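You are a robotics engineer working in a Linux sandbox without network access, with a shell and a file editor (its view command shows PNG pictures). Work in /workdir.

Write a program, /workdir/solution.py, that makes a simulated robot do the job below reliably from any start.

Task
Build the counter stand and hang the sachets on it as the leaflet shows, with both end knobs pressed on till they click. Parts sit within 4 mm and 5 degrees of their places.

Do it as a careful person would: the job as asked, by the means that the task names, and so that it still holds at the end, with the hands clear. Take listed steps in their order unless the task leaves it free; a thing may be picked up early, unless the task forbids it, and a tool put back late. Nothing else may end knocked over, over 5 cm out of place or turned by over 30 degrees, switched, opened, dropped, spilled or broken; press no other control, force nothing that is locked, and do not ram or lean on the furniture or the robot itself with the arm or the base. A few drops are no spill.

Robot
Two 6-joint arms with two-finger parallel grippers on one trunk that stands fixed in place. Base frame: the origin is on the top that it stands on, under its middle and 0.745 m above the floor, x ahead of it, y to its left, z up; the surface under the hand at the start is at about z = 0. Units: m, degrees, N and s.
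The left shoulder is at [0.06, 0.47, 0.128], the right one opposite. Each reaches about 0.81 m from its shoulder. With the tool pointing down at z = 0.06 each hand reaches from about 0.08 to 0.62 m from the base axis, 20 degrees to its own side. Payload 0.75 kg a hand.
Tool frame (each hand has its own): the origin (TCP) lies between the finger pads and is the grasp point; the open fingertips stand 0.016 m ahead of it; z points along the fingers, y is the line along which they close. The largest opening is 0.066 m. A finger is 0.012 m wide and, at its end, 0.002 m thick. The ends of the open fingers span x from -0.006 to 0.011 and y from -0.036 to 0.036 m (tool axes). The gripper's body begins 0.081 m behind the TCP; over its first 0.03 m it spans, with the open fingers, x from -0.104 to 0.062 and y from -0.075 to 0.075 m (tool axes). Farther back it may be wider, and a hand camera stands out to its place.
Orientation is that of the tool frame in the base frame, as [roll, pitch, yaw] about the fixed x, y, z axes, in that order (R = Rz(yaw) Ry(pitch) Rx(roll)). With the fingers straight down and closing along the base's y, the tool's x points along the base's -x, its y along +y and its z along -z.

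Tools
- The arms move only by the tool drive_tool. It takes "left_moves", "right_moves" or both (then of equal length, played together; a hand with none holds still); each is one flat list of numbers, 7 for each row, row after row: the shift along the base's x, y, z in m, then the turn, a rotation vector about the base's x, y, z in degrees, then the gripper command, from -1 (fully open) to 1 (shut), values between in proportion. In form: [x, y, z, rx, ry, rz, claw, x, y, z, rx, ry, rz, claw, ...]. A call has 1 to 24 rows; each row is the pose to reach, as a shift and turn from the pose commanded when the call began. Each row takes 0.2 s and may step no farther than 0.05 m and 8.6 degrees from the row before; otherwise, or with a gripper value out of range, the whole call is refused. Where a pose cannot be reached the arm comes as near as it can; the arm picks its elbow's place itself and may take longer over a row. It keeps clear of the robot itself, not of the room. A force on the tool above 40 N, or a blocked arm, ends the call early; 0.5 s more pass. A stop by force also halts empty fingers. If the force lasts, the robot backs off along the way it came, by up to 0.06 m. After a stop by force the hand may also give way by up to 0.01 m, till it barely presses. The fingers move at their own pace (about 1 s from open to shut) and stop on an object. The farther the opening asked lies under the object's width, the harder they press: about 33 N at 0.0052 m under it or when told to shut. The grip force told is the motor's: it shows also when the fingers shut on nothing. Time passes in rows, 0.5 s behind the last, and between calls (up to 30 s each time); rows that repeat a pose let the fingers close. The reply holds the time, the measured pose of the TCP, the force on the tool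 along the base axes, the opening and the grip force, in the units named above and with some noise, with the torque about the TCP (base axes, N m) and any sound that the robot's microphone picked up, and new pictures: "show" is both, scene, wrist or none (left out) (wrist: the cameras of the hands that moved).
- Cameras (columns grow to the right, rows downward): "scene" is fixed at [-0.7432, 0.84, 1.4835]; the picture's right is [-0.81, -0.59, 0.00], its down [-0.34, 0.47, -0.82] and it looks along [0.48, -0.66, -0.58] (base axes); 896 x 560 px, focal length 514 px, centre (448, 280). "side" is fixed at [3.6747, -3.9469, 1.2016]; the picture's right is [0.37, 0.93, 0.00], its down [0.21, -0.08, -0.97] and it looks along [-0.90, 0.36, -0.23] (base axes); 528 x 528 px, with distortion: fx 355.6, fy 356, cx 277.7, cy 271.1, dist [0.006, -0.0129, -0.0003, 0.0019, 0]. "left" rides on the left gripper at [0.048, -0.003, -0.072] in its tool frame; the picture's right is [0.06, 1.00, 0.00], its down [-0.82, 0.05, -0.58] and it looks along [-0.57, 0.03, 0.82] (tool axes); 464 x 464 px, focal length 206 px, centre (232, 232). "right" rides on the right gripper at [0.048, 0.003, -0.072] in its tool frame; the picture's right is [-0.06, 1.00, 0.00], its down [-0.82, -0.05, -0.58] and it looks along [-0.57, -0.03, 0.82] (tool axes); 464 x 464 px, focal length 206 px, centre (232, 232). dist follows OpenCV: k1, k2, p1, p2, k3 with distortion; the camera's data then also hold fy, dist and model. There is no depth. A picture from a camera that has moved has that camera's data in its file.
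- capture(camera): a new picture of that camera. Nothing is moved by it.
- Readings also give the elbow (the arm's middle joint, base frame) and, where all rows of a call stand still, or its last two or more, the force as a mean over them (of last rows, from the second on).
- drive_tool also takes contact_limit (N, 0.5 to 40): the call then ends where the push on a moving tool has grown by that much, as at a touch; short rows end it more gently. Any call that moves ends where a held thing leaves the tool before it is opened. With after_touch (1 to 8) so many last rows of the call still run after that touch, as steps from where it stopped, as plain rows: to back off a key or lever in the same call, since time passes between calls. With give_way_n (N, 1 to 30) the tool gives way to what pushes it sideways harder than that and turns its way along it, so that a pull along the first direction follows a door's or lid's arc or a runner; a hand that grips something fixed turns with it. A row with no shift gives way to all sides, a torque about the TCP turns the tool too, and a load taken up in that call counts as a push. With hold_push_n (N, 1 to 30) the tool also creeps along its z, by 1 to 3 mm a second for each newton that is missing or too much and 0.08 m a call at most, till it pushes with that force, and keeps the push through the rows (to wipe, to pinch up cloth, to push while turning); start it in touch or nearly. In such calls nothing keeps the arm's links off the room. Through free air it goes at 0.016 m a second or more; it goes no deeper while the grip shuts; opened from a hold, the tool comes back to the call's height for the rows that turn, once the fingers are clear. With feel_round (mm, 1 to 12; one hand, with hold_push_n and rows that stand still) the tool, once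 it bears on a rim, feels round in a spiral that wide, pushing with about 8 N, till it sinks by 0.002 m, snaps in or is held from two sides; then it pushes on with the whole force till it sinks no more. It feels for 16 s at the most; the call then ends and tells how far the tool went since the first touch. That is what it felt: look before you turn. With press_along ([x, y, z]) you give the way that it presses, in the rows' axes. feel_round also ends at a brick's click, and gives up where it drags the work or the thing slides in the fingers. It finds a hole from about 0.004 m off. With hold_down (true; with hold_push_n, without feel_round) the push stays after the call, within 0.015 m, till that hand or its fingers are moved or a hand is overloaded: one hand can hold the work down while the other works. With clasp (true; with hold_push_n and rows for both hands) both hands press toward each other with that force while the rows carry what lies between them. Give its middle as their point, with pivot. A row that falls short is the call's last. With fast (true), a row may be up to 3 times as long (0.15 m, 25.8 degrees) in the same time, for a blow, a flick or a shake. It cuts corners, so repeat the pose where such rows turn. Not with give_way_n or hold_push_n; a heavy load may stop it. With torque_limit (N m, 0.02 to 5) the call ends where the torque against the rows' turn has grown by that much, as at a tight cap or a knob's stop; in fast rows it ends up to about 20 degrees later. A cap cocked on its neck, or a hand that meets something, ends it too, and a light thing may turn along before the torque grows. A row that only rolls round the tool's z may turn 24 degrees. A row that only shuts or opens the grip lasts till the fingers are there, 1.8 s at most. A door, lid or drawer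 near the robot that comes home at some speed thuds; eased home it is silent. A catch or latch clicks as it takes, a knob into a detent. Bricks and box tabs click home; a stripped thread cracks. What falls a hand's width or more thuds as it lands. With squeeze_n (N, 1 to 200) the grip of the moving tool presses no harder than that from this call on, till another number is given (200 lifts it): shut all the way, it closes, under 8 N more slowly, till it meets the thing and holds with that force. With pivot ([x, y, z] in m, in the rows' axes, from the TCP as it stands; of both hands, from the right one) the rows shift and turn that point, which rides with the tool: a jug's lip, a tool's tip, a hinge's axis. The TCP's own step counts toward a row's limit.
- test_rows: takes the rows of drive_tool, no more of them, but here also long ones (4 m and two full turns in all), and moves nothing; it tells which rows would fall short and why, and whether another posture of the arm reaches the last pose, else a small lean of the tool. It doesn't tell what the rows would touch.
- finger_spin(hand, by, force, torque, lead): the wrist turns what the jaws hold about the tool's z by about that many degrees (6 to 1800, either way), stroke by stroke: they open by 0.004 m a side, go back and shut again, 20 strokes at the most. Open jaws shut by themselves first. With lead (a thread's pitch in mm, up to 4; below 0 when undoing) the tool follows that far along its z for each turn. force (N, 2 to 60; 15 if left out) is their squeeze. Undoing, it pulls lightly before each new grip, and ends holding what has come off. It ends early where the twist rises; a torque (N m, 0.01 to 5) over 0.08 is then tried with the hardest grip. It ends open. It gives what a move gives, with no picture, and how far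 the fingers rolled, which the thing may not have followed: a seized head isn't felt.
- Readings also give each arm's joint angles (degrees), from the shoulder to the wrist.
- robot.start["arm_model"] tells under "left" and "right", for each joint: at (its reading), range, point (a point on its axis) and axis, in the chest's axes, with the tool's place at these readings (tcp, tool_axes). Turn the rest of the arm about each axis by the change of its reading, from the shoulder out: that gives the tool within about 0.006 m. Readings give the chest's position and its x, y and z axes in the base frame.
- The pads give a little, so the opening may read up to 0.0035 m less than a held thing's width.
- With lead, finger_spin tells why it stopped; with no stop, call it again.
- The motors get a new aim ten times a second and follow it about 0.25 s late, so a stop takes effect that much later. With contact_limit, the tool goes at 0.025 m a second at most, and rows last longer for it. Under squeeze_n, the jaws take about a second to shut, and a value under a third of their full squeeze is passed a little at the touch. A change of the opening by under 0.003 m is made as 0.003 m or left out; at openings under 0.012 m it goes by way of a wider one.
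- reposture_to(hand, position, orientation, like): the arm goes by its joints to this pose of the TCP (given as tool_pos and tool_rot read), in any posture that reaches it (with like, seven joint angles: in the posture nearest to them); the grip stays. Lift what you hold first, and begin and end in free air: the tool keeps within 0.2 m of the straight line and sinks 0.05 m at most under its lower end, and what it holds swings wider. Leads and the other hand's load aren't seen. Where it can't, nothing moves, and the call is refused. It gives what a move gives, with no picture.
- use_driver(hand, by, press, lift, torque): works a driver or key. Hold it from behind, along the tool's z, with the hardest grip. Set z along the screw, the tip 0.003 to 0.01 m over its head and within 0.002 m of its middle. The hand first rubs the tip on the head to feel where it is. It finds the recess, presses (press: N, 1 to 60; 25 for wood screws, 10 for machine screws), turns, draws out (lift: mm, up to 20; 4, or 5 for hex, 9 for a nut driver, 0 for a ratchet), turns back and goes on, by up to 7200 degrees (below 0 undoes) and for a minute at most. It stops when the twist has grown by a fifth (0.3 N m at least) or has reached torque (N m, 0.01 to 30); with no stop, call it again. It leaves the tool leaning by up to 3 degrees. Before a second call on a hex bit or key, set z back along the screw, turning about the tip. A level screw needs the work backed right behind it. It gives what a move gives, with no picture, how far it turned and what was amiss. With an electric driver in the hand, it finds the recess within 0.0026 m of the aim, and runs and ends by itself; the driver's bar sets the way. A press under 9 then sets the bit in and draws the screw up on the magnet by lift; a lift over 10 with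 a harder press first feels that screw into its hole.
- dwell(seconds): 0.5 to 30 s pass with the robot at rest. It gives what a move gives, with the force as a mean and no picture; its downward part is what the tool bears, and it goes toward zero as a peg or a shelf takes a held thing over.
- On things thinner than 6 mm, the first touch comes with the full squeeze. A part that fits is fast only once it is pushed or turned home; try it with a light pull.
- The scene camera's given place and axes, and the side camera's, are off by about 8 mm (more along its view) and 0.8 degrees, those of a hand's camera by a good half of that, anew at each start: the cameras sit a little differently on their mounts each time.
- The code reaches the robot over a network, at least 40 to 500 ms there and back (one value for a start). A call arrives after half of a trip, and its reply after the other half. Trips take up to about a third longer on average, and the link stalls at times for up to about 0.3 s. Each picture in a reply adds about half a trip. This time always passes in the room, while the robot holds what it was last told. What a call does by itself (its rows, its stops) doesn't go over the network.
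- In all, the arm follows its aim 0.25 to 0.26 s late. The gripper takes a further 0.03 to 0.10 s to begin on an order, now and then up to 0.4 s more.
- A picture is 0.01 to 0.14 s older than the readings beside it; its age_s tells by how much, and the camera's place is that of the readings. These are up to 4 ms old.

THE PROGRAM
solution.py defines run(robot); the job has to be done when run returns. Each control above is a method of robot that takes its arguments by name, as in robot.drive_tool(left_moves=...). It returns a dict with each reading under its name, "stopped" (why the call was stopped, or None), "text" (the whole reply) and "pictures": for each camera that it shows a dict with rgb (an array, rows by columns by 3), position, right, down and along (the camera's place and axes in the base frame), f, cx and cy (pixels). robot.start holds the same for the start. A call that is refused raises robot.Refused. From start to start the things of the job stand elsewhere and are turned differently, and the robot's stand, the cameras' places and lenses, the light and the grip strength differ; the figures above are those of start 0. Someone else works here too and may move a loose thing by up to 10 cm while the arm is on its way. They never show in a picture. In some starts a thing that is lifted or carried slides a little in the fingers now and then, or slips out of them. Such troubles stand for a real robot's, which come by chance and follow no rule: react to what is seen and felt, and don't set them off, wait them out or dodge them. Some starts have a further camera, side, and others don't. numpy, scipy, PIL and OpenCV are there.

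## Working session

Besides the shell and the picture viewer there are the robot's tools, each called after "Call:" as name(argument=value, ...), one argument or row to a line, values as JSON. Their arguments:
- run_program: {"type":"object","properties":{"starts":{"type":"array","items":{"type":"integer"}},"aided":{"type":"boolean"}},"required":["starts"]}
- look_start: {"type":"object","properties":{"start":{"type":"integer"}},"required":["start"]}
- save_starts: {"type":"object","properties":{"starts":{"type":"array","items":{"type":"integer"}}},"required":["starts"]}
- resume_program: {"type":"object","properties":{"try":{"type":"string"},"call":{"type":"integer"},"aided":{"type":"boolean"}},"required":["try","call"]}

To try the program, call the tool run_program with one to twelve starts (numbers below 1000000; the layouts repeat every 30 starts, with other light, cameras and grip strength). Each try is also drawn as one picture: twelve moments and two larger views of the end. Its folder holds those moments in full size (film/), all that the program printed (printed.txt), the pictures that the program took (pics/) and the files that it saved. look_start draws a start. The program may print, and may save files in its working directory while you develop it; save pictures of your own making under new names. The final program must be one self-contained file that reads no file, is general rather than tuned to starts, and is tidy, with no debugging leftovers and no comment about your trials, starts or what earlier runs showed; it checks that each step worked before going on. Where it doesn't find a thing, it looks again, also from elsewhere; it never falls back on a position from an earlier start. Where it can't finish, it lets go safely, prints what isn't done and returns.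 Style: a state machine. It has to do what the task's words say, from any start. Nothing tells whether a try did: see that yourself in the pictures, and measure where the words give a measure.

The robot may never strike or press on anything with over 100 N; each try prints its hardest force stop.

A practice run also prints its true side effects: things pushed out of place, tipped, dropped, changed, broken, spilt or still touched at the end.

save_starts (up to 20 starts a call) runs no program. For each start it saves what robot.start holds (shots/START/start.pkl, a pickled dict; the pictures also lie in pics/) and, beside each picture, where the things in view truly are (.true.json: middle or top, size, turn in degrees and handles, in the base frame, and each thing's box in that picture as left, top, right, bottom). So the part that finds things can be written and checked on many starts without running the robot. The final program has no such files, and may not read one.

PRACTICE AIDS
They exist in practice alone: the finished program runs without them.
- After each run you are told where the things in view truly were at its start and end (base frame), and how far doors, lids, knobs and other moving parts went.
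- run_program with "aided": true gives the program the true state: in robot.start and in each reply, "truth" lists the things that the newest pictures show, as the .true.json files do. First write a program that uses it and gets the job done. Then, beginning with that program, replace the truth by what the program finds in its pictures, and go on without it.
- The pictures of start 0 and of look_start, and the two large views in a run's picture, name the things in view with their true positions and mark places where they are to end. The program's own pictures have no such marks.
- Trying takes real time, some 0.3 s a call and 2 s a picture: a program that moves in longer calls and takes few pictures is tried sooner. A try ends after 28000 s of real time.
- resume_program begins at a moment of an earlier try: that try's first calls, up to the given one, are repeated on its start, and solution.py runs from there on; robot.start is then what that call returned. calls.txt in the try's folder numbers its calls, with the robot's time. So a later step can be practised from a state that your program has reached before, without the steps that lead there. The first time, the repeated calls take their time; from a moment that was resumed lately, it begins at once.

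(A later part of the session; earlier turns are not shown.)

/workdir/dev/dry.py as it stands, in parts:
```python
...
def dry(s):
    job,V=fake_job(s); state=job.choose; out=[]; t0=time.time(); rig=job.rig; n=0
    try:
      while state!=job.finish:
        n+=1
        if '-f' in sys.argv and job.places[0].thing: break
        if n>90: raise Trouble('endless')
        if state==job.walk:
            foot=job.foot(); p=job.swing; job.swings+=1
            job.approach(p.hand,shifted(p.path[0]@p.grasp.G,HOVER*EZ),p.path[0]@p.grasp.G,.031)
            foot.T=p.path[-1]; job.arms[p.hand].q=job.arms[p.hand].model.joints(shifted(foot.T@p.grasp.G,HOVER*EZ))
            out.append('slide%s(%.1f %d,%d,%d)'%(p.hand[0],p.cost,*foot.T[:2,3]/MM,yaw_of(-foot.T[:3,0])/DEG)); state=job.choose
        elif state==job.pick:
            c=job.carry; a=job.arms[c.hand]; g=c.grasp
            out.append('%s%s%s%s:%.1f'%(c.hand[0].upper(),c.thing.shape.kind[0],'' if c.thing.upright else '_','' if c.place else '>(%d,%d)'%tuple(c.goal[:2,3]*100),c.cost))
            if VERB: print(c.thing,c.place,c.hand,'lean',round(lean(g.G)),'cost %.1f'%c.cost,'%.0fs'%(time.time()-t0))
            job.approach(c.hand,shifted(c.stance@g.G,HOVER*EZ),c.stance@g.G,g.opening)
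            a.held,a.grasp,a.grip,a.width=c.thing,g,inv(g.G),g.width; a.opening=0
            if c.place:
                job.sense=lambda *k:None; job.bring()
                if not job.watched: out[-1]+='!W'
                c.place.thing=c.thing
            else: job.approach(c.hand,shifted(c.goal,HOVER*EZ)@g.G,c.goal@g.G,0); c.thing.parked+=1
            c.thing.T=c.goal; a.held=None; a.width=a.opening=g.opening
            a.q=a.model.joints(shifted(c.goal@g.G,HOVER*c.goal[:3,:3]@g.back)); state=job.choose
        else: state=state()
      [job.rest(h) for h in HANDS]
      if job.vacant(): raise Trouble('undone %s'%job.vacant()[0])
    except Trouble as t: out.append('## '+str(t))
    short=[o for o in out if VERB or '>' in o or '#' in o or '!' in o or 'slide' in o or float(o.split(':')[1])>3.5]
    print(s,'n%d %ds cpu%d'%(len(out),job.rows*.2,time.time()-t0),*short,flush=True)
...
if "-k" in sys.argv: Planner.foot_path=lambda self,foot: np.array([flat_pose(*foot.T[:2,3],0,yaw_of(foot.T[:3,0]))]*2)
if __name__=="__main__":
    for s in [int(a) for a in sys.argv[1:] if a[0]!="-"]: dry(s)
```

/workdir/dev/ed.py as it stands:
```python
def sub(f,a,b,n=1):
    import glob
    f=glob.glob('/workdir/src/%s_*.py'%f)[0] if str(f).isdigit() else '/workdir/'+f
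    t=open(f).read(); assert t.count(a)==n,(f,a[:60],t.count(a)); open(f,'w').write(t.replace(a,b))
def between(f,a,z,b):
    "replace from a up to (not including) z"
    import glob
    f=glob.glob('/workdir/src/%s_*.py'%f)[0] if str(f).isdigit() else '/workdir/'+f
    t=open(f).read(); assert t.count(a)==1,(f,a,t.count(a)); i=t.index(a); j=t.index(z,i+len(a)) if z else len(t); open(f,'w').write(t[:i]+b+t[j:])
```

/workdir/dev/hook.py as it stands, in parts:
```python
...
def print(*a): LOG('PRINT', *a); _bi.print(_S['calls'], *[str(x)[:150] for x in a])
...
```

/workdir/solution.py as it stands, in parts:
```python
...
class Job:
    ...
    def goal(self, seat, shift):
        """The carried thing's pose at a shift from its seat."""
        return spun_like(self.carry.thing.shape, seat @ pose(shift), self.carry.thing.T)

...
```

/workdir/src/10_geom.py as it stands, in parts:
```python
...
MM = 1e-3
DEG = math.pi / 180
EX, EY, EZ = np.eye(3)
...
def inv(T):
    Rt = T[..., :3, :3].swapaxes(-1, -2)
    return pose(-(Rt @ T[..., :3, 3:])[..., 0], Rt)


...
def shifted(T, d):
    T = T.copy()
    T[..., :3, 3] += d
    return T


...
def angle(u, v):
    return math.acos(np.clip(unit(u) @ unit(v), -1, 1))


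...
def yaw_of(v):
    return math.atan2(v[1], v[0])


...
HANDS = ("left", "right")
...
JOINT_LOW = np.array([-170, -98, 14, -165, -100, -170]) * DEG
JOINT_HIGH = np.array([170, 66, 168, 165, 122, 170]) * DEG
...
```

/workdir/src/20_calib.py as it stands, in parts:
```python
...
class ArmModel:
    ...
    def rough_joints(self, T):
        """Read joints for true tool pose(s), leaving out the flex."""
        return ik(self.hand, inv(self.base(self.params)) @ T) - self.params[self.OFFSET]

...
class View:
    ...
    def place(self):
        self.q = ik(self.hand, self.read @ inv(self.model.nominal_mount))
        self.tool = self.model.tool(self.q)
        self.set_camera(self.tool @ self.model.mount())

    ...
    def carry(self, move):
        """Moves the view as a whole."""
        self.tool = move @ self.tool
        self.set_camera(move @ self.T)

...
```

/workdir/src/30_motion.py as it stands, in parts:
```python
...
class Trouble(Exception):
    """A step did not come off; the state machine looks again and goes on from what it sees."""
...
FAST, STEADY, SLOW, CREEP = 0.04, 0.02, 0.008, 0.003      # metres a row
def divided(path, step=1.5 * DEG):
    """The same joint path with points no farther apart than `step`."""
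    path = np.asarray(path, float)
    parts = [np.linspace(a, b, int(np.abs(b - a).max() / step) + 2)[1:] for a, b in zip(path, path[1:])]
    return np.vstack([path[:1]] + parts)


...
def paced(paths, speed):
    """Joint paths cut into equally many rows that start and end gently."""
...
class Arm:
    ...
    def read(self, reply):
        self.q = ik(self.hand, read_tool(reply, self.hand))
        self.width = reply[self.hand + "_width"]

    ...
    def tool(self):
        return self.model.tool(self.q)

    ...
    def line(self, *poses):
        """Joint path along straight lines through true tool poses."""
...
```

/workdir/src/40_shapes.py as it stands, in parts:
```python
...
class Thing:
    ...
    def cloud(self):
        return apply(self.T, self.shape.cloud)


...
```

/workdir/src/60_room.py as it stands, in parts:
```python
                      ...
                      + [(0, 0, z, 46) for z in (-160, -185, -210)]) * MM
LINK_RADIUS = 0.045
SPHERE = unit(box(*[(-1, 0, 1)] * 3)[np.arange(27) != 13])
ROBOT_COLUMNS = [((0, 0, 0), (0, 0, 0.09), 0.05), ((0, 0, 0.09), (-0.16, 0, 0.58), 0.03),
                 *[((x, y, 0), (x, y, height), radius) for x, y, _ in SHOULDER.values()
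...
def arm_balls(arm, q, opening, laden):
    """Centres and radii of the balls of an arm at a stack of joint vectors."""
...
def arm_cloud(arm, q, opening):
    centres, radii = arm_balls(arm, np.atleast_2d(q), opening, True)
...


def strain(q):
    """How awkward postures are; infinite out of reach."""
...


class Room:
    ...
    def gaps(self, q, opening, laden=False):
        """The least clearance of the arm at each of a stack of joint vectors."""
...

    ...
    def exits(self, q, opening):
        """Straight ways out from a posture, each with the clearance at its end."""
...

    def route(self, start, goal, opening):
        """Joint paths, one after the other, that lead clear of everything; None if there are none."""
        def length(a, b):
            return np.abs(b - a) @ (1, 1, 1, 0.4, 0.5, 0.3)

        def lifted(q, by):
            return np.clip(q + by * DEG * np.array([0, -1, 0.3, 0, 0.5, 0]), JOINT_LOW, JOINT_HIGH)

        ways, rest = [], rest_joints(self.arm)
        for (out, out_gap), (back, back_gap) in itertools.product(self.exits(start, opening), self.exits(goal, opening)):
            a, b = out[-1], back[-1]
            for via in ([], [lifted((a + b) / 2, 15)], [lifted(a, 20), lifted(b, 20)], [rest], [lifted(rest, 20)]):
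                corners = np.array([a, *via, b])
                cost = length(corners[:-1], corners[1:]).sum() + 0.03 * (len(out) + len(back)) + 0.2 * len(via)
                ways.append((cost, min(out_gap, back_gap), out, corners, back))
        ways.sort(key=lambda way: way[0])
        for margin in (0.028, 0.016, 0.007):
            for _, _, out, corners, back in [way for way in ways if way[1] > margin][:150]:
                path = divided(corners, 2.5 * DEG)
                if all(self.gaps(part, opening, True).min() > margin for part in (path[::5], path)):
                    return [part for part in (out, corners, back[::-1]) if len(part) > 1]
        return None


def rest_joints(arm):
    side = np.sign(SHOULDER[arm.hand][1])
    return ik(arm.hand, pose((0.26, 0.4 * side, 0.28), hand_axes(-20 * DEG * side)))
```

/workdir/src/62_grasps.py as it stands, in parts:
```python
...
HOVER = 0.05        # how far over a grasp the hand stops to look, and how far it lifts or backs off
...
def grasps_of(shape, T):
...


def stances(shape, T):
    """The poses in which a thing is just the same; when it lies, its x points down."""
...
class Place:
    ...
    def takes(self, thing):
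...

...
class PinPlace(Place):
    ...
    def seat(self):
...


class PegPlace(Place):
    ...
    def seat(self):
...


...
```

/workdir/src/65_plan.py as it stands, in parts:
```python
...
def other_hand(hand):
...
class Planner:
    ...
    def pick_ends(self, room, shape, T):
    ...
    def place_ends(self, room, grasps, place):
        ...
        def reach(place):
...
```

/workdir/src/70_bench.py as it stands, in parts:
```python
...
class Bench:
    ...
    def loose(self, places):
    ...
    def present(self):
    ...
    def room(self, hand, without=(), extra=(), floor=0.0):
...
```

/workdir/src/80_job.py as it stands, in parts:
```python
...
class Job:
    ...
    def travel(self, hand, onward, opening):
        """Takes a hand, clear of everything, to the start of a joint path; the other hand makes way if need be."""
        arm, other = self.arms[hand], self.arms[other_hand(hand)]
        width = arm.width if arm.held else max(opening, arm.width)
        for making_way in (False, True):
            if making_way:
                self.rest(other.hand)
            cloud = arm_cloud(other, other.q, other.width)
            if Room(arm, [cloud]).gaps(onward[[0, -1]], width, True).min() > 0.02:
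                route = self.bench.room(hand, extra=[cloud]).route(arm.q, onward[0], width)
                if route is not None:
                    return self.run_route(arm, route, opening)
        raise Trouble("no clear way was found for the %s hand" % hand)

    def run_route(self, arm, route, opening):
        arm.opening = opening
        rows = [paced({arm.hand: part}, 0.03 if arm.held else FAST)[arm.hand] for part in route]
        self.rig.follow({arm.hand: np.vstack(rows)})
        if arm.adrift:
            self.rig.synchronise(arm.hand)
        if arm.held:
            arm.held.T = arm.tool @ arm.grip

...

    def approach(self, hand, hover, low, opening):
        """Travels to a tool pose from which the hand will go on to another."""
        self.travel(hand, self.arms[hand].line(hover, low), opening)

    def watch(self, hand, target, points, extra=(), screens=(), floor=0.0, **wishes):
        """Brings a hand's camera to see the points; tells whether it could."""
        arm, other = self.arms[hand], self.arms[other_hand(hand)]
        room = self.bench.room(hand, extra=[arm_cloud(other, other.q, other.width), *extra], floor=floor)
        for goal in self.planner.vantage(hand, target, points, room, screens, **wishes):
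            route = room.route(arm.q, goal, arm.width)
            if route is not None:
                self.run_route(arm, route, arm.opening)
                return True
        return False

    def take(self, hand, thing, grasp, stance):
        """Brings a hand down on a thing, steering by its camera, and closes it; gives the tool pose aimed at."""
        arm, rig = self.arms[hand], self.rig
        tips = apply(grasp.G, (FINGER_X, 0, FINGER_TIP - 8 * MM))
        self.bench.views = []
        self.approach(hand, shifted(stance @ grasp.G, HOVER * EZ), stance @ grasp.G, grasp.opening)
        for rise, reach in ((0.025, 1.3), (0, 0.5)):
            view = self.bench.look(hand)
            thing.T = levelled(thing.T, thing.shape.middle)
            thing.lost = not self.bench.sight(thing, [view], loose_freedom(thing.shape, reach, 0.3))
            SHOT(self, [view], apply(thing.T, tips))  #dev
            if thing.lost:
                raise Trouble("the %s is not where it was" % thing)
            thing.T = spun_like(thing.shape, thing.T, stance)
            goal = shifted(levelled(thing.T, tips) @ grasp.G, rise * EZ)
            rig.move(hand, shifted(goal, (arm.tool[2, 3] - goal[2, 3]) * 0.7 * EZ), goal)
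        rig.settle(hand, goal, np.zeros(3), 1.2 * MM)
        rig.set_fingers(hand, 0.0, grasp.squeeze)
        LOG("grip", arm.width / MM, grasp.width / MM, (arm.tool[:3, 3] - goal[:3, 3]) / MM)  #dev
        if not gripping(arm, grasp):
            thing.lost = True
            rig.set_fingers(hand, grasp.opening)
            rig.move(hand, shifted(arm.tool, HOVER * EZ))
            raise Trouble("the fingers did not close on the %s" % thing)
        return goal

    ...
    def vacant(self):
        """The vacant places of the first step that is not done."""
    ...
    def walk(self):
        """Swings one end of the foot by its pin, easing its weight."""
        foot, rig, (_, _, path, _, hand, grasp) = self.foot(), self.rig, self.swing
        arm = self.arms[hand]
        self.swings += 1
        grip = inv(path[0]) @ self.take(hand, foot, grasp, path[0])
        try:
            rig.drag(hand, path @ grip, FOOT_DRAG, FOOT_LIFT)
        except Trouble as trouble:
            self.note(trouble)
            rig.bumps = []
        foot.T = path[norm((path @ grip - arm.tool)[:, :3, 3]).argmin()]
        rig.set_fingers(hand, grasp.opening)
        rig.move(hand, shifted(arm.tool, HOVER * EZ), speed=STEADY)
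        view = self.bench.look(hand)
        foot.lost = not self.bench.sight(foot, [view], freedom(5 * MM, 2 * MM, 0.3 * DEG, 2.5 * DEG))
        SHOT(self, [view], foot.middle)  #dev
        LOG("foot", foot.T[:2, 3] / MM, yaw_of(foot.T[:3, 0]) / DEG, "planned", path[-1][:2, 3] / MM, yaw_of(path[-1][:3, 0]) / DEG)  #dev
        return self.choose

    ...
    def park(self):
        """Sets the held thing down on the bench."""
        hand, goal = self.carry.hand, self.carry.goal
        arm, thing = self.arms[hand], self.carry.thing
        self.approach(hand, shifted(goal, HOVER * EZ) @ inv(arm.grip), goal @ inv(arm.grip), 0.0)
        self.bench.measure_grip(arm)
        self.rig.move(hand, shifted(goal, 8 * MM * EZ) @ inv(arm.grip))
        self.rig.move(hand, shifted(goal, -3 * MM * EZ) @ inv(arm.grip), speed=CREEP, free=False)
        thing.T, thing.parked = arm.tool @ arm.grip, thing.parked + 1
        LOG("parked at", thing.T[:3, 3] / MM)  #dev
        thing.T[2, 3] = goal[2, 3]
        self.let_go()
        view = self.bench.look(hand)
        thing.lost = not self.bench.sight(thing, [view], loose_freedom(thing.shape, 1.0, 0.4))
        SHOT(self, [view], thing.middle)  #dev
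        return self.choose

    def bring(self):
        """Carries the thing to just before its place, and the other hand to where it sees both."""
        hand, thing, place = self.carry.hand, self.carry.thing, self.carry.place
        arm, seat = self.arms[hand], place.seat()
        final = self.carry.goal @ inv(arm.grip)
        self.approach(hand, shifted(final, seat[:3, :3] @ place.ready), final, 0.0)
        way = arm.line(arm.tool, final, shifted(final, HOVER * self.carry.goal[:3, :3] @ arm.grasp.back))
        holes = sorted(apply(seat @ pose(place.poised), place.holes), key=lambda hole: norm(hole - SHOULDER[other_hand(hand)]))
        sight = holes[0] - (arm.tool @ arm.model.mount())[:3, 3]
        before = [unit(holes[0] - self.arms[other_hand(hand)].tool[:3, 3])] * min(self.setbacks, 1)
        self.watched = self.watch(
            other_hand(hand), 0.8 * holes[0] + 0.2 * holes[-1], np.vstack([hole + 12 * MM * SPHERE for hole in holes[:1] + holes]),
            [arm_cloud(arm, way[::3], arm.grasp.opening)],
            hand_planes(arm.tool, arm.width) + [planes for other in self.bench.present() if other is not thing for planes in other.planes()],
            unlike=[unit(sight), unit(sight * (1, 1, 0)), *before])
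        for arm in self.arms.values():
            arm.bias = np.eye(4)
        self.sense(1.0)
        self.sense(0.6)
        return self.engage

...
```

```bash
cd /workdir; cat > dev/why.py <<'E'
# why does a route fail in a dry run
exec(open('/workdir/dev/dry.py').read().split('if __name__')[0])
_travel=Job.travel; _rest=Job.rest
def nearest(job,arm,q,width):
    c,r=arm_balls(arm,q[None],width,True); c=c[0]; o=job.arms[other_hand(arm.hand)]
    L=[('fix',job.bench.fixtures),('arm',arm_cloud(o,o.q,o.width))]+[(str(t),t.cloud()) for t in job.bench.present() if t is not arm.held and t is not o.held]
    R=[]
    for n,cl in L:
        d=cKDTree(cl).query(c)[0]-r; k=d.argmin(); R.append((round(d[k]/MM),n,'ball%d/%d'%(k,len(r))))
    return sorted(R)[:2]
def report(job,hand,goal,width):
    arm=job.arms[hand]; o=job.arms[other_hand(hand)]; room=job.bench.room(hand,extra=[arm_cloud(o,o.q,o.width)])
    print('  ',hand,'holds',arm.held,'carry',job.carry and (str(job.carry.thing),str(job.carry.place)))
    for n,q in (('start',arm.q),('goal',goal)):
        print('    ',n,np.round(arm.model.tool(q)[:3,3]/MM),np.round(q/DEG),nearest(job,arm,q,width),'exits',[(len(p),round(g/MM)) for p,g in room.exits(q,width)])
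def travel(self,hand,onward,opening):
    try: return _travel(self,hand,onward,opening)
    except Trouble as t:
        arm=self.arms[hand]
        if 'back' not in str(t): report(self,hand,onward[0],arm.width if arm.held else max(opening,arm.width))
        raise
def rest(self,hand):
    try: return _rest(self,hand)
    except Trouble: report(self,hand,rest_joints(self.arms[hand]),self.arms[hand].width); raise
Job.travel=travel; Job.rest=rest
for s in [int(a) for a in sys.argv[1:] if a[0]!='-']: dry(s)
E
echo 3 4 8 11 18 23 25 26 27 29 | tr ' ' '\n' | xargs -P2 -n1 sh -c 'python dev/why.py $0 | cut -c1-230 | sed "s/^\([0-9]*\) n.*##/\1 ##/" > /tmp/w$0.txt'; for s in 3 4 8 11 18 23 25 26 27 29; do cat /tmp/w$s.txt; done
```

```text
   left holds None carry None
     start [ 303. -128.   84.] [-66.  48.  46. -11.  62.  32.] [(-10, 'arm', 'ball72/87'), (38, 'grey foot', 'ball2/87')] exits [(1, -10)]
     goal [261. 397. 279.] [-19. -27. 106.  -0. 101.   1.] [(122, 'black post', 'ball2/87'), (139, 'fix', 'ball86/87')] exits [(1, 44), (4, 44), (7, 44), (11, 44), (4, 44), (7, 44), (11, 44), (4, 44), (7, 44), (11, 44), (4, 44), (
3 ## the left hand finds no clear way back
   right holds yellow header carry ('yellow header', 'step 8, yellow header')
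     start [403.   9. 100.] [ 47.  57.  26.  24.  95. -85.] [(47, 'grey foot', 'ball119/285'), (54, 'black post', 'ball120/285')] exits [(1, 44), (4, 44), (7, 24), (4, 44), (7, 38), (11, 18), (4, 33), (7, 14)]
     goal [249.  11. 330.] [ 66.  19.  49.   7.  86. -23.] [(13, 'chrome post', 'ball124/285'), (13, 'chrome post', 'ball230/285')] exits [(1, 13), (4, 43), (4, 34), (7, 44), (11, 44), (16, 44), (21, 44), (4, 39), (7, 44), (4, 24)
4 ## no clear way was found for the right hand
   right holds yellow header carry ('yellow header', 'step 8, yellow header')
     start [ 144. -231.   97.] [ 75.   4. 116.  -5.  88. -15.] [(26, 'red rail', 'ball76/285'), (33, 'orange sachet', 'ball54/285')] exits [(1, 26), (4, 33), (7, 33), (11, 37), (16, 44), (4, 44), (7, 28), (4, 23), (7, 17), (4, 42)
     goal [272. -28. 327.] [ 58.  12.  59.  16.  85. 148.] [(13, 'chrome post', 'ball124/285'), (13, 'chrome post', 'ball230/285')] exits [(1, 13), (4, 43), (7, 44), (4, 34), (7, 44), (11, 44), (16, 44), (21, 44), (4, 39), (7, 44)
8 ## no clear way was found for the right hand
   right holds None carry ('yellow header', 'None')
     start [ 197. -185.  189.] [ 99.  14. 122. -70. 104. -40.] [(35, 'chrome post', 'ball0/87'), (46, 'red rail', 'ball48/87')] exits [(1, 35), (4, 29), (7, 31), (11, 44), (16, 44), (21, 44), (4, 32), (7, 37), (11, 44), (4, 44), (
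     goal [ 482. -411.  107.] [  7.  16.  93.   3.  68. -81.] [(28, 'yellow header', 'ball29/87'), (75, 'red rail', 'ball2/87')] exits [(1, 28), (4, 44), (7, 44), (11, 44), (16, 44), (21, 44), (4, 43), (7, 44), (11, 44), (16, 44),
11 ## no clear way was found for the right hand
   left holds orange sachet carry ('orange sachet', 'None')
     start [183. 118. 139.] [-76.   3. 105.  11.  70. 105.] [(13, 'red rail', 'ball67/153'), (26, 'chrome post', 'ball74/153')] exits [(1, 13), (4, 25), (7, 44), (11, 44), (16, 44), (21, 44), (4, 15), (7, 36), (11, 43), (16, 44), 
     goal [ 71. -76. 133.] [-93.  43.  42.  11.  95.  86.] [(14, 'fix', 'ball72/153'), (55, 'grey foot', 'ball122/153')] exits [(1, 14), (4, 14), (4, 15), (4, 13)]
18 ## no clear way was found for the left hand
   left holds red rail carry ('red rail', 'step 6, red rail')
     start [407. 193.  77.] [ -51.   39.   68.   27.  100. -136.] [(32, 'chrome post', 'ball77/262'), (54, 'purple sachet', 'ball18/262')] exits [(1, 32), (4, 39), (7, 44), (11, 44), (4, 26), (7, 29), (11, 32), (16, 44), (21, 44),
     goal [286. -78. 299.] [-60.  30.  41. -26.  75.  36.] [(13, 'chrome post', 'ball128/262'), (14, 'chrome post', 'ball212/262')] exits [(1, 13), (4, 43), (4, 35), (7, 44), (11, 44), (16, 44), (21, 44), (4, 36), (7, 44), (11, 44
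23 ## no clear way was found for the left hand
   right holds red rail carry ('red rail', 'None')
     start [ 446. -205.   77.] [ 39.  32.  74.  -9.  84. 131.] [(41, 'fix', 'ball215/262'), (139, 'gold knob', 'ball243/262')] exits [(1, 41), (4, 40), (7, 41), (11, 40), (16, 40), (4, 28), (7, 12), (4, 44), (7, 44), (11, 44), (16
     goal [108. 152.  69.] [84. 52. 40.  4. 74. -5.] [(43, 'red rail', 'ball61/262'), (44, 'grey foot', 'ball243/262')] exits [(1, 43), (4, 44), (7, 44), (4, 42), (7, 41), (11, 44), (16, 43), (21, 44), (4, 44), (7, 44), (11, 44), 
25 ## no clear way was found for the right hand
   right holds red rail carry ('red rail', 'None')
     start [ 446. -289.   77.] [ 26.  17.  97.  -2.  63. -66.] [(25, 'yellow header', 'ball36/262'), (43, 'gold knob', 'ball251/262')] exits [(1, 25), (4, 32), (7, 44), (11, 44), (16, 44), (21, 44), (4, 35), (7, 20), (11, 36), (16
     goal [ 112. -169.   68.] [ 81.  -1. 124.  -1.  56. -11.] [(30, 'purple sachet', 'ball54/262'), (32, 'red rail', 'ball54/262')] exits [(1, 30), (4, 44), (7, 41), (11, 43), (16, 44), (21, 44), (4, 44), (7, 44), (11, 38), (16, 1
26 ## no clear way was found for the right hand
   left holds orange sachet carry ('orange sachet', 'None')
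     start [325. 550.  68.] [ 39.  13. 119. -30.  84. 142.] [(63, 'purple sachet', 'ball29/153'), (131, 'fix', 'ball152/153')] exits [(1, 44), (4, 44), (7, 44), (11, 44), (16, 44), (21, 44), (4, 44), (7, 44), (11, 44), (16, 44), (
     goal [ 71. 156.  85.] [-113.    9.  120.   46.   77.   46.] [(48, 'fix', 'ball60/153'), (97, 'grey foot', 'ball135/153')] exits [(1, 44), (4, 44), (7, 44), (11, 44), (16, 44), (21, 44), (4, 44), (7, 44), (11, 44), (16, 44), (
27 ## no clear way was found for the left hand
   right holds yellow header carry ('yellow header', 'step 8, yellow header')
     start [419. -71. 100.] [ 42.  40.  56.  18.  85. -93.] [(40, 'grey foot', 'ball119/285'), (41, 'red rail', 'ball279/285')] exits [(1, 40), (4, 44), (7, 29), (11, 34), (4, 39), (7, 19), (4, 44), (7, 40), (11, 44), (4, 33), (7,
     goal [275. -50. 330.] [ 59.  19.  45.  10. 103. -27.] [(11, 'chrome post', 'ball230/285'), (12, 'chrome post', 'ball124/285')] exits [(1, 11), (4, 41), (4, 33), (7, 44), (11, 44), (4, 40), (4, 23), (7, 36), (11, 44), (16, 44)
29 ## no clear way was found for the right hand
```

```bash
cd /workdir; cat > /tmp/e.py <<'E'
exec(open('dev/ed.py').read())
between(60,'    def route(self','def rest_joints','''    def reach(self, a, b, opening, margin):
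        """How far the joints can go from a straight toward b."""
        path = divided([a, b], 2.5 * DEG)
        for first in range(1, len(path), 6):
            blocked = self.gaps(path[first:first + 6], opening, True) <= margin
            if blocked.any():
                return path[first + blocked.argmax() - 1]
        return b

    def grown(self, starts, goals, opening, margin):
        """The corners of a clear path from one of the starts to one of the goals, found by two random trees."""
        ends, draw = np.array([*starts, *goals, rest_joints(self.arm)]), np.random.default_rng(0)
        low = np.maximum(ends.min(0) - ROAM, np.minimum(ends.min(0), JOINT_LOW + (0, 0, 0, 0, 130 * DEG, 0)))
        high = np.minimum(ends.max(0) + ROAM, np.maximum(ends.max(0), JOINT_HIGH - (0, 0, 30 * DEG, 0, 10 * DEG, 0)))
        trees = [[[q] for q in starts], [[q] for q in goals]]       # each node is the list of corners from its root
        for turn in range(500):
            aim, tips = draw.uniform(low, high), {}
            for side in (turn % 2, 1 - turn % 2):
                branch = trees[side][joint_length(np.array([node[-1] for node in trees[side]]), aim).argmin()]
                tip = self.reach(branch[-1], aim, opening, margin)
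                tips[side], met, aim = branch + [tip], tip is aim, tip
                if joint_length(branch[-1], tip) > 4 * DEG:
                    trees[side].append(tips[side])
            if met:
                corners = tips[0] + tips[1][-2::-1]
                kept = [0]
                while kept[-1] < len(corners) - 1:
                    kept.append(next(k for k in range(len(corners) - 1, kept[-1], -1) if k == kept[-1] + 1
                                     or self.reach(corners[kept[-1]], corners[k], opening, margin) is corners[k]))
                return np.array(corners)[kept]
        return None

    def route(self, start, goal, opening, thorough=True):
        """Joint paths, each with its clearance, that lead one after the other to the goal; None if there are none."""
        def lifted(q, by):
            return np.clip(q + by * DEG * np.array([0, -1, 0.3, 0, 0.5, 0]), JOINT_LOW, JOINT_HIGH)

        def legs(out, corners, back):
            parts = [out, *np.stack([corners[:-1], corners[1:]], 1), back[::-1]]
            return [(part, self.gaps(divided(part, 4 * DEG), opening, True).min()) for part in parts if len(part) > 1]

        ways, rest = [], rest_joints(self.arm)
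        exits = self.exits(start, opening), self.exits(goal, opening)
        for (out, out_gap), (back, back_gap) in itertools.product(*exits):
            a, b = out[-1], back[-1]
            for via in ([], [lifted((a + b) / 2, 15)], [lifted(a, 20), lifted(b, 20)], [rest], [lifted(rest, 20)]):
                corners = np.array([a, *via, b])
                cost = joint_length(corners[:-1], corners[1:]).sum() + 0.03 * (len(out) + len(back)) + 0.2 * len(via)
                ways.append((cost, min(out_gap, back_gap), out, corners, back))
        ways.sort(key=lambda way: way[0])
        for margin in (0.028, 0.018, 0.009):
            for _, _, out, corners, back in [way for way in ways if way[1] > margin][:100]:
                path = divided(corners, 2.5 * DEG)
                if all(self.gaps(part, opening, True).min() > margin for part in (path[::5], path)):
                    return legs(out, corners, back)
            roots = [{path[-1].tobytes(): path for path, clearance in side if clearance > margin} for side in exits]
            if thorough and margin < 0.02 and all(roots):
                corners = self.grown(*([path[-1] for path in side.values()] for side in roots), opening, margin)
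                if corners is not None:
                    return legs(roots[0][corners[0].tobytes()], corners, roots[1][corners[-1].tobytes()])
        return None


def joint_length(a, b):
    return np.abs(b - a) @ (1, 1, 1, 0.4, 0.5, 0.3)


''')
sub(60,'''LINK_RADIUS = 0.045
''','''LINK_RADIUS = 0.045
ROAM = np.array([30, 30, 30, 25, 30, 40]) * DEG     # how far a random path may stray beyond its ends
''')
sub(80,'''        rows = [paced({arm.hand: part}, 0.03 if arm.held else FAST)[arm.hand] for part in route]
''','''        rows = [paced({arm.hand: part}, STEADY if clearance < 0.025 else 0.03 if arm.held else FAST)[arm.hand] for part, clearance in route]
''')
sub(80,"route = room.route(arm.q, goal, arm.width)","route = room.route(arm.q, goal, arm.width, thorough=False)")
sub(80,'''gaps(onward[[0, -1]], width, True).min() > 0.02:
                route = self.bench.room(hand, extra=[cloud]).route(arm.q, onward[0], width)''','''gaps(onward, width, True).min() > 0.02:
                route = self.bench.room(hand, extra=[cloud]).route(arm.q, onward[0], width, making_way)''')
sub(80,'''    def approach(self, hand, hover, low, opening):
        """Travels to a tool pose from which the hand will go on to another."""
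        self.travel(hand, self.arms[hand].line(hover, low), opening)
''','''    def approach(self, hand, opening, *poses):
        """Travels to the first of the tool poses, with the way through the others free of the other arm."""
        self.travel(hand, self.arms[hand].line(*poses), opening)
''')
sub(80,"def take(self, hand, thing, grasp, stance):","def take(self, hand, thing, grasp, stance, onward=()):")
sub(80,"self.approach(hand, shifted(stance @ grasp.G, HOVER * EZ), stance @ grasp.G, grasp.opening)","self.approach(hand, grasp.opening, shifted(stance @ grasp.G, HOVER * EZ), stance @ grasp.G, *onward)")
sub(80,"self.take(hand, foot, grasp, path[0])","self.take(hand, foot, grasp, path[0], path[1:] @ grasp.G)")
sub(80,"self.approach(hand, shifted(goal, HOVER * EZ) @ inv(arm.grip), goal @ inv(arm.grip), 0.0)","self.approach(hand, 0.0, shifted(goal, HOVER * EZ) @ inv(arm.grip), goal @ inv(arm.grip))")
sub(80,"self.approach(hand, shifted(final, seat[:3, :3] @ place.ready), final, 0.0)","self.approach(hand, 0.0, shifted(final, seat[:3, :3] @ place.ready), final)")
sub('dev/dry.py',"job.approach(p.hand,shifted(p.path[0]@p.grasp.G,HOVER*EZ),p.path[0]@p.grasp.G,.031)","job.approach(p.hand,.031,shifted(p.path[0]@p.grasp.G,HOVER*EZ),*(p.path@p.grasp.G))")
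sub('dev/dry.py',"job.approach(c.hand,shifted(c.stance@g.G,HOVER*EZ),c.stance@g.G,g.opening)","job.approach(c.hand,g.opening,shifted(c.stance@g.G,HOVER*EZ),c.stance@g.G)")
sub('dev/dry.py',"job.approach(c.hand,shifted(c.goal,HOVER*EZ)@g.G,c.goal@g.G,0)","job.approach(c.hand,0,shifted(c.goal,HOVER*EZ)@g.G,c.goal@g.G)")
E
python /tmp/e.py; cat > /tmp/a.py <<'E'
exec(open('/workdir/dev/why.py').read().split('\nfor s in')[0])
_cl=Planner.clearing
def clearing(self,points,things,keep_out):
    job=JOB[0]; v=job.vacant()[0]
    for t in job.bench.loose(job.places):
      if v.takes(t):
        print(' blocked',t,np.round(t.middle/MM),round(yaw_of(t.T[:3,0])/DEG),'tilt %.1f'%(angle(t.T[:3,2],EZ)/DEG),'seat',np.round(v.seat()[:3,3]/MM))
        G=grasps_of(t.shape,t.T)
        for h in HANDS:
            room=job.bench.room(h,without=[t]); p=self.pick_ends(room,t.shape,t.T)[0]; q=self.place_ends(room,G,v)[0]
            print('  ',h,'pick',np.round(p,1),'\n     put',np.round(q,1))
            arm=job.arms[h]; t.lost=True
            for g in G[:3]:
                qq=arm.model.rough_joints(stances(t.shape,t.T)[0]@g.G)
                if np.isfinite(strain(qq)): print('     ',nearest(job,arm,qq,g.opening))
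            t.lost=False
    raise Trouble('stop')
Planner.clearing=clearing
JOB=[0]; _f=fake_job
def fake_job(s): r=_f(s); JOB[0]=r[0]; return r
for s in sys.argv[1:]: dry(int(s))
E
python /tmp/a.py 9 > /tmp/w9.txt & python /tmp/a.py 10 2 > /tmp/w10.txt; wait; cat /tmp/w9.txt /tmp/w10.txt | cut -c1-200
```

```text
 blocked red rail [ 377. -347.   14.] -177 tilt 0.0 seat [285. -27. 236.]
   left pick [inf inf inf inf inf inf inf inf inf inf inf inf inf inf inf inf] 
     put [inf inf inf inf 0.  0.3 0.  0.4 inf inf inf inf inf inf inf inf]
   right pick [inf inf inf inf inf inf inf inf inf inf inf inf inf inf inf inf] 
     put [inf inf inf inf inf inf inf inf inf inf 0.  0.3 0.  0.3 0.  0.4]
      [(-2, 'yellow header', 'ball21/87'), (87, 'fix', 'ball72/87')]
      [(-2, 'yellow header', 'ball50/87'), (86, 'green sachet', 'ball60/87')]
      [(-3, 'yellow header', 'ball23/87'), (76, 'green sachet', 'ball61/87')]
9 n13 196s cpu14 slider(7.1 379,-141,-69) Lp>(12,17):0.0 slider(4.7 285,-27,0) ## stop
 blocked red rail [ 423. -209.   15.] -180 tilt 0.0 seat [240. 116. 236.]
   left pick [inf inf inf inf inf inf inf inf inf inf inf inf inf inf inf inf] 
     put [0.1 0.5 0.  0.3 0.  0.3 0.1 0.4 0.5 0.1 inf inf inf inf inf inf]
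   right pick [inf inf inf inf inf inf inf inf inf inf inf inf inf inf inf inf] 
     put [inf inf inf inf inf inf inf inf inf inf inf inf inf inf 0.  0.6]
      [(-3, 'yellow header', 'ball21/87'), (69, 'fix', 'ball72/87')]
      [(-3, 'yellow header', 'ball50/87'), (91, 'green sachet', 'ball67/87')]
      [(-4, 'yellow header', 'ball23/87'), (96, 'green sachet', 'ball54/87')]
10 n12 176s cpu12 slidel(6.6 333,-31,-84) slidel(5.0 240,115,0) ## stop
 blocked black post [ 110. -562.   11.] -118 tilt 87.4 seat [ 294. -230.   14.]
   left pick [inf inf inf inf inf inf inf inf inf inf] 
     put [inf inf 0.6 0.8 0.9 inf inf inf inf inf]
   right pick [inf inf inf inf inf inf inf inf inf inf] 
     put [0.3 0.1 0.3 0.1 0.4 inf inf inf inf inf]
      [(-1, 'fix', 'ball36/87'), (174, 'green sachet', 'ball29/87')]
      [(-1, 'fix', 'ball11/87'), (174, 'green sachet', 'ball0/87')]
      [(-10, 'fix', 'ball61/87'), (174, 'green sachet', 'ball50/87')]
2 n7 52s cpu11 Rs>(18,-35):0.1 slider(7.0 356,-66,87) slider(6.5 385,-17,62) Rp>(12,-31):0.0 slider(4.0 294,-114,0) ## stop
```

```bash
cd /workdir && wc -l src/*.py && ls dev runs | head -100
```

```text
   202 src/10_geom.py
   239 src/20_calib.py
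   198 src/30_motion.py
   217 src/40_shapes.py
   232 src/50_fit.py
   289 src/55_detect.py
   166 src/60_room.py
   137 src/62_grasps.py
   230 src/65_plan.py
   216 src/70_bench.py
   457 src/80_job.py
  2583 total
dev:
build.sh
cache.py
dry.py
e_fine.py
e_survey.py
ed.py
err.py
ex.py
fit.py
fr.py
hook.py
lg.sh
par.sh
rec.py
sfm.py
sh.py
t.py
u.py
why.py

runs:
002_start1
004_start17
005_start17
005_start21
006_start1
006_start17
007_start17
008_start10
008_start11
008_start2
008_start5
008_start6
008_start8
008_start9
009_start3
010_start0
010_start1
010_start12
010_start13
010_start14
010_start15
010_start16
010_start17
010_start18
010_start19
010_start4
010_start7
011_start20
011_start21
011_start22
011_start23
011_start24
011_start25
011_start26
011_start27
011_start28
011_start29
011_start32
012_start1
012_start9
013_start14
013_start9
014_start1
014_start9
015_start1
016_start1
017_start1
018_start1
018_start24
018_start9
019_start1
019_start24
019_start9
020_start1
021_start1
022_start1
```

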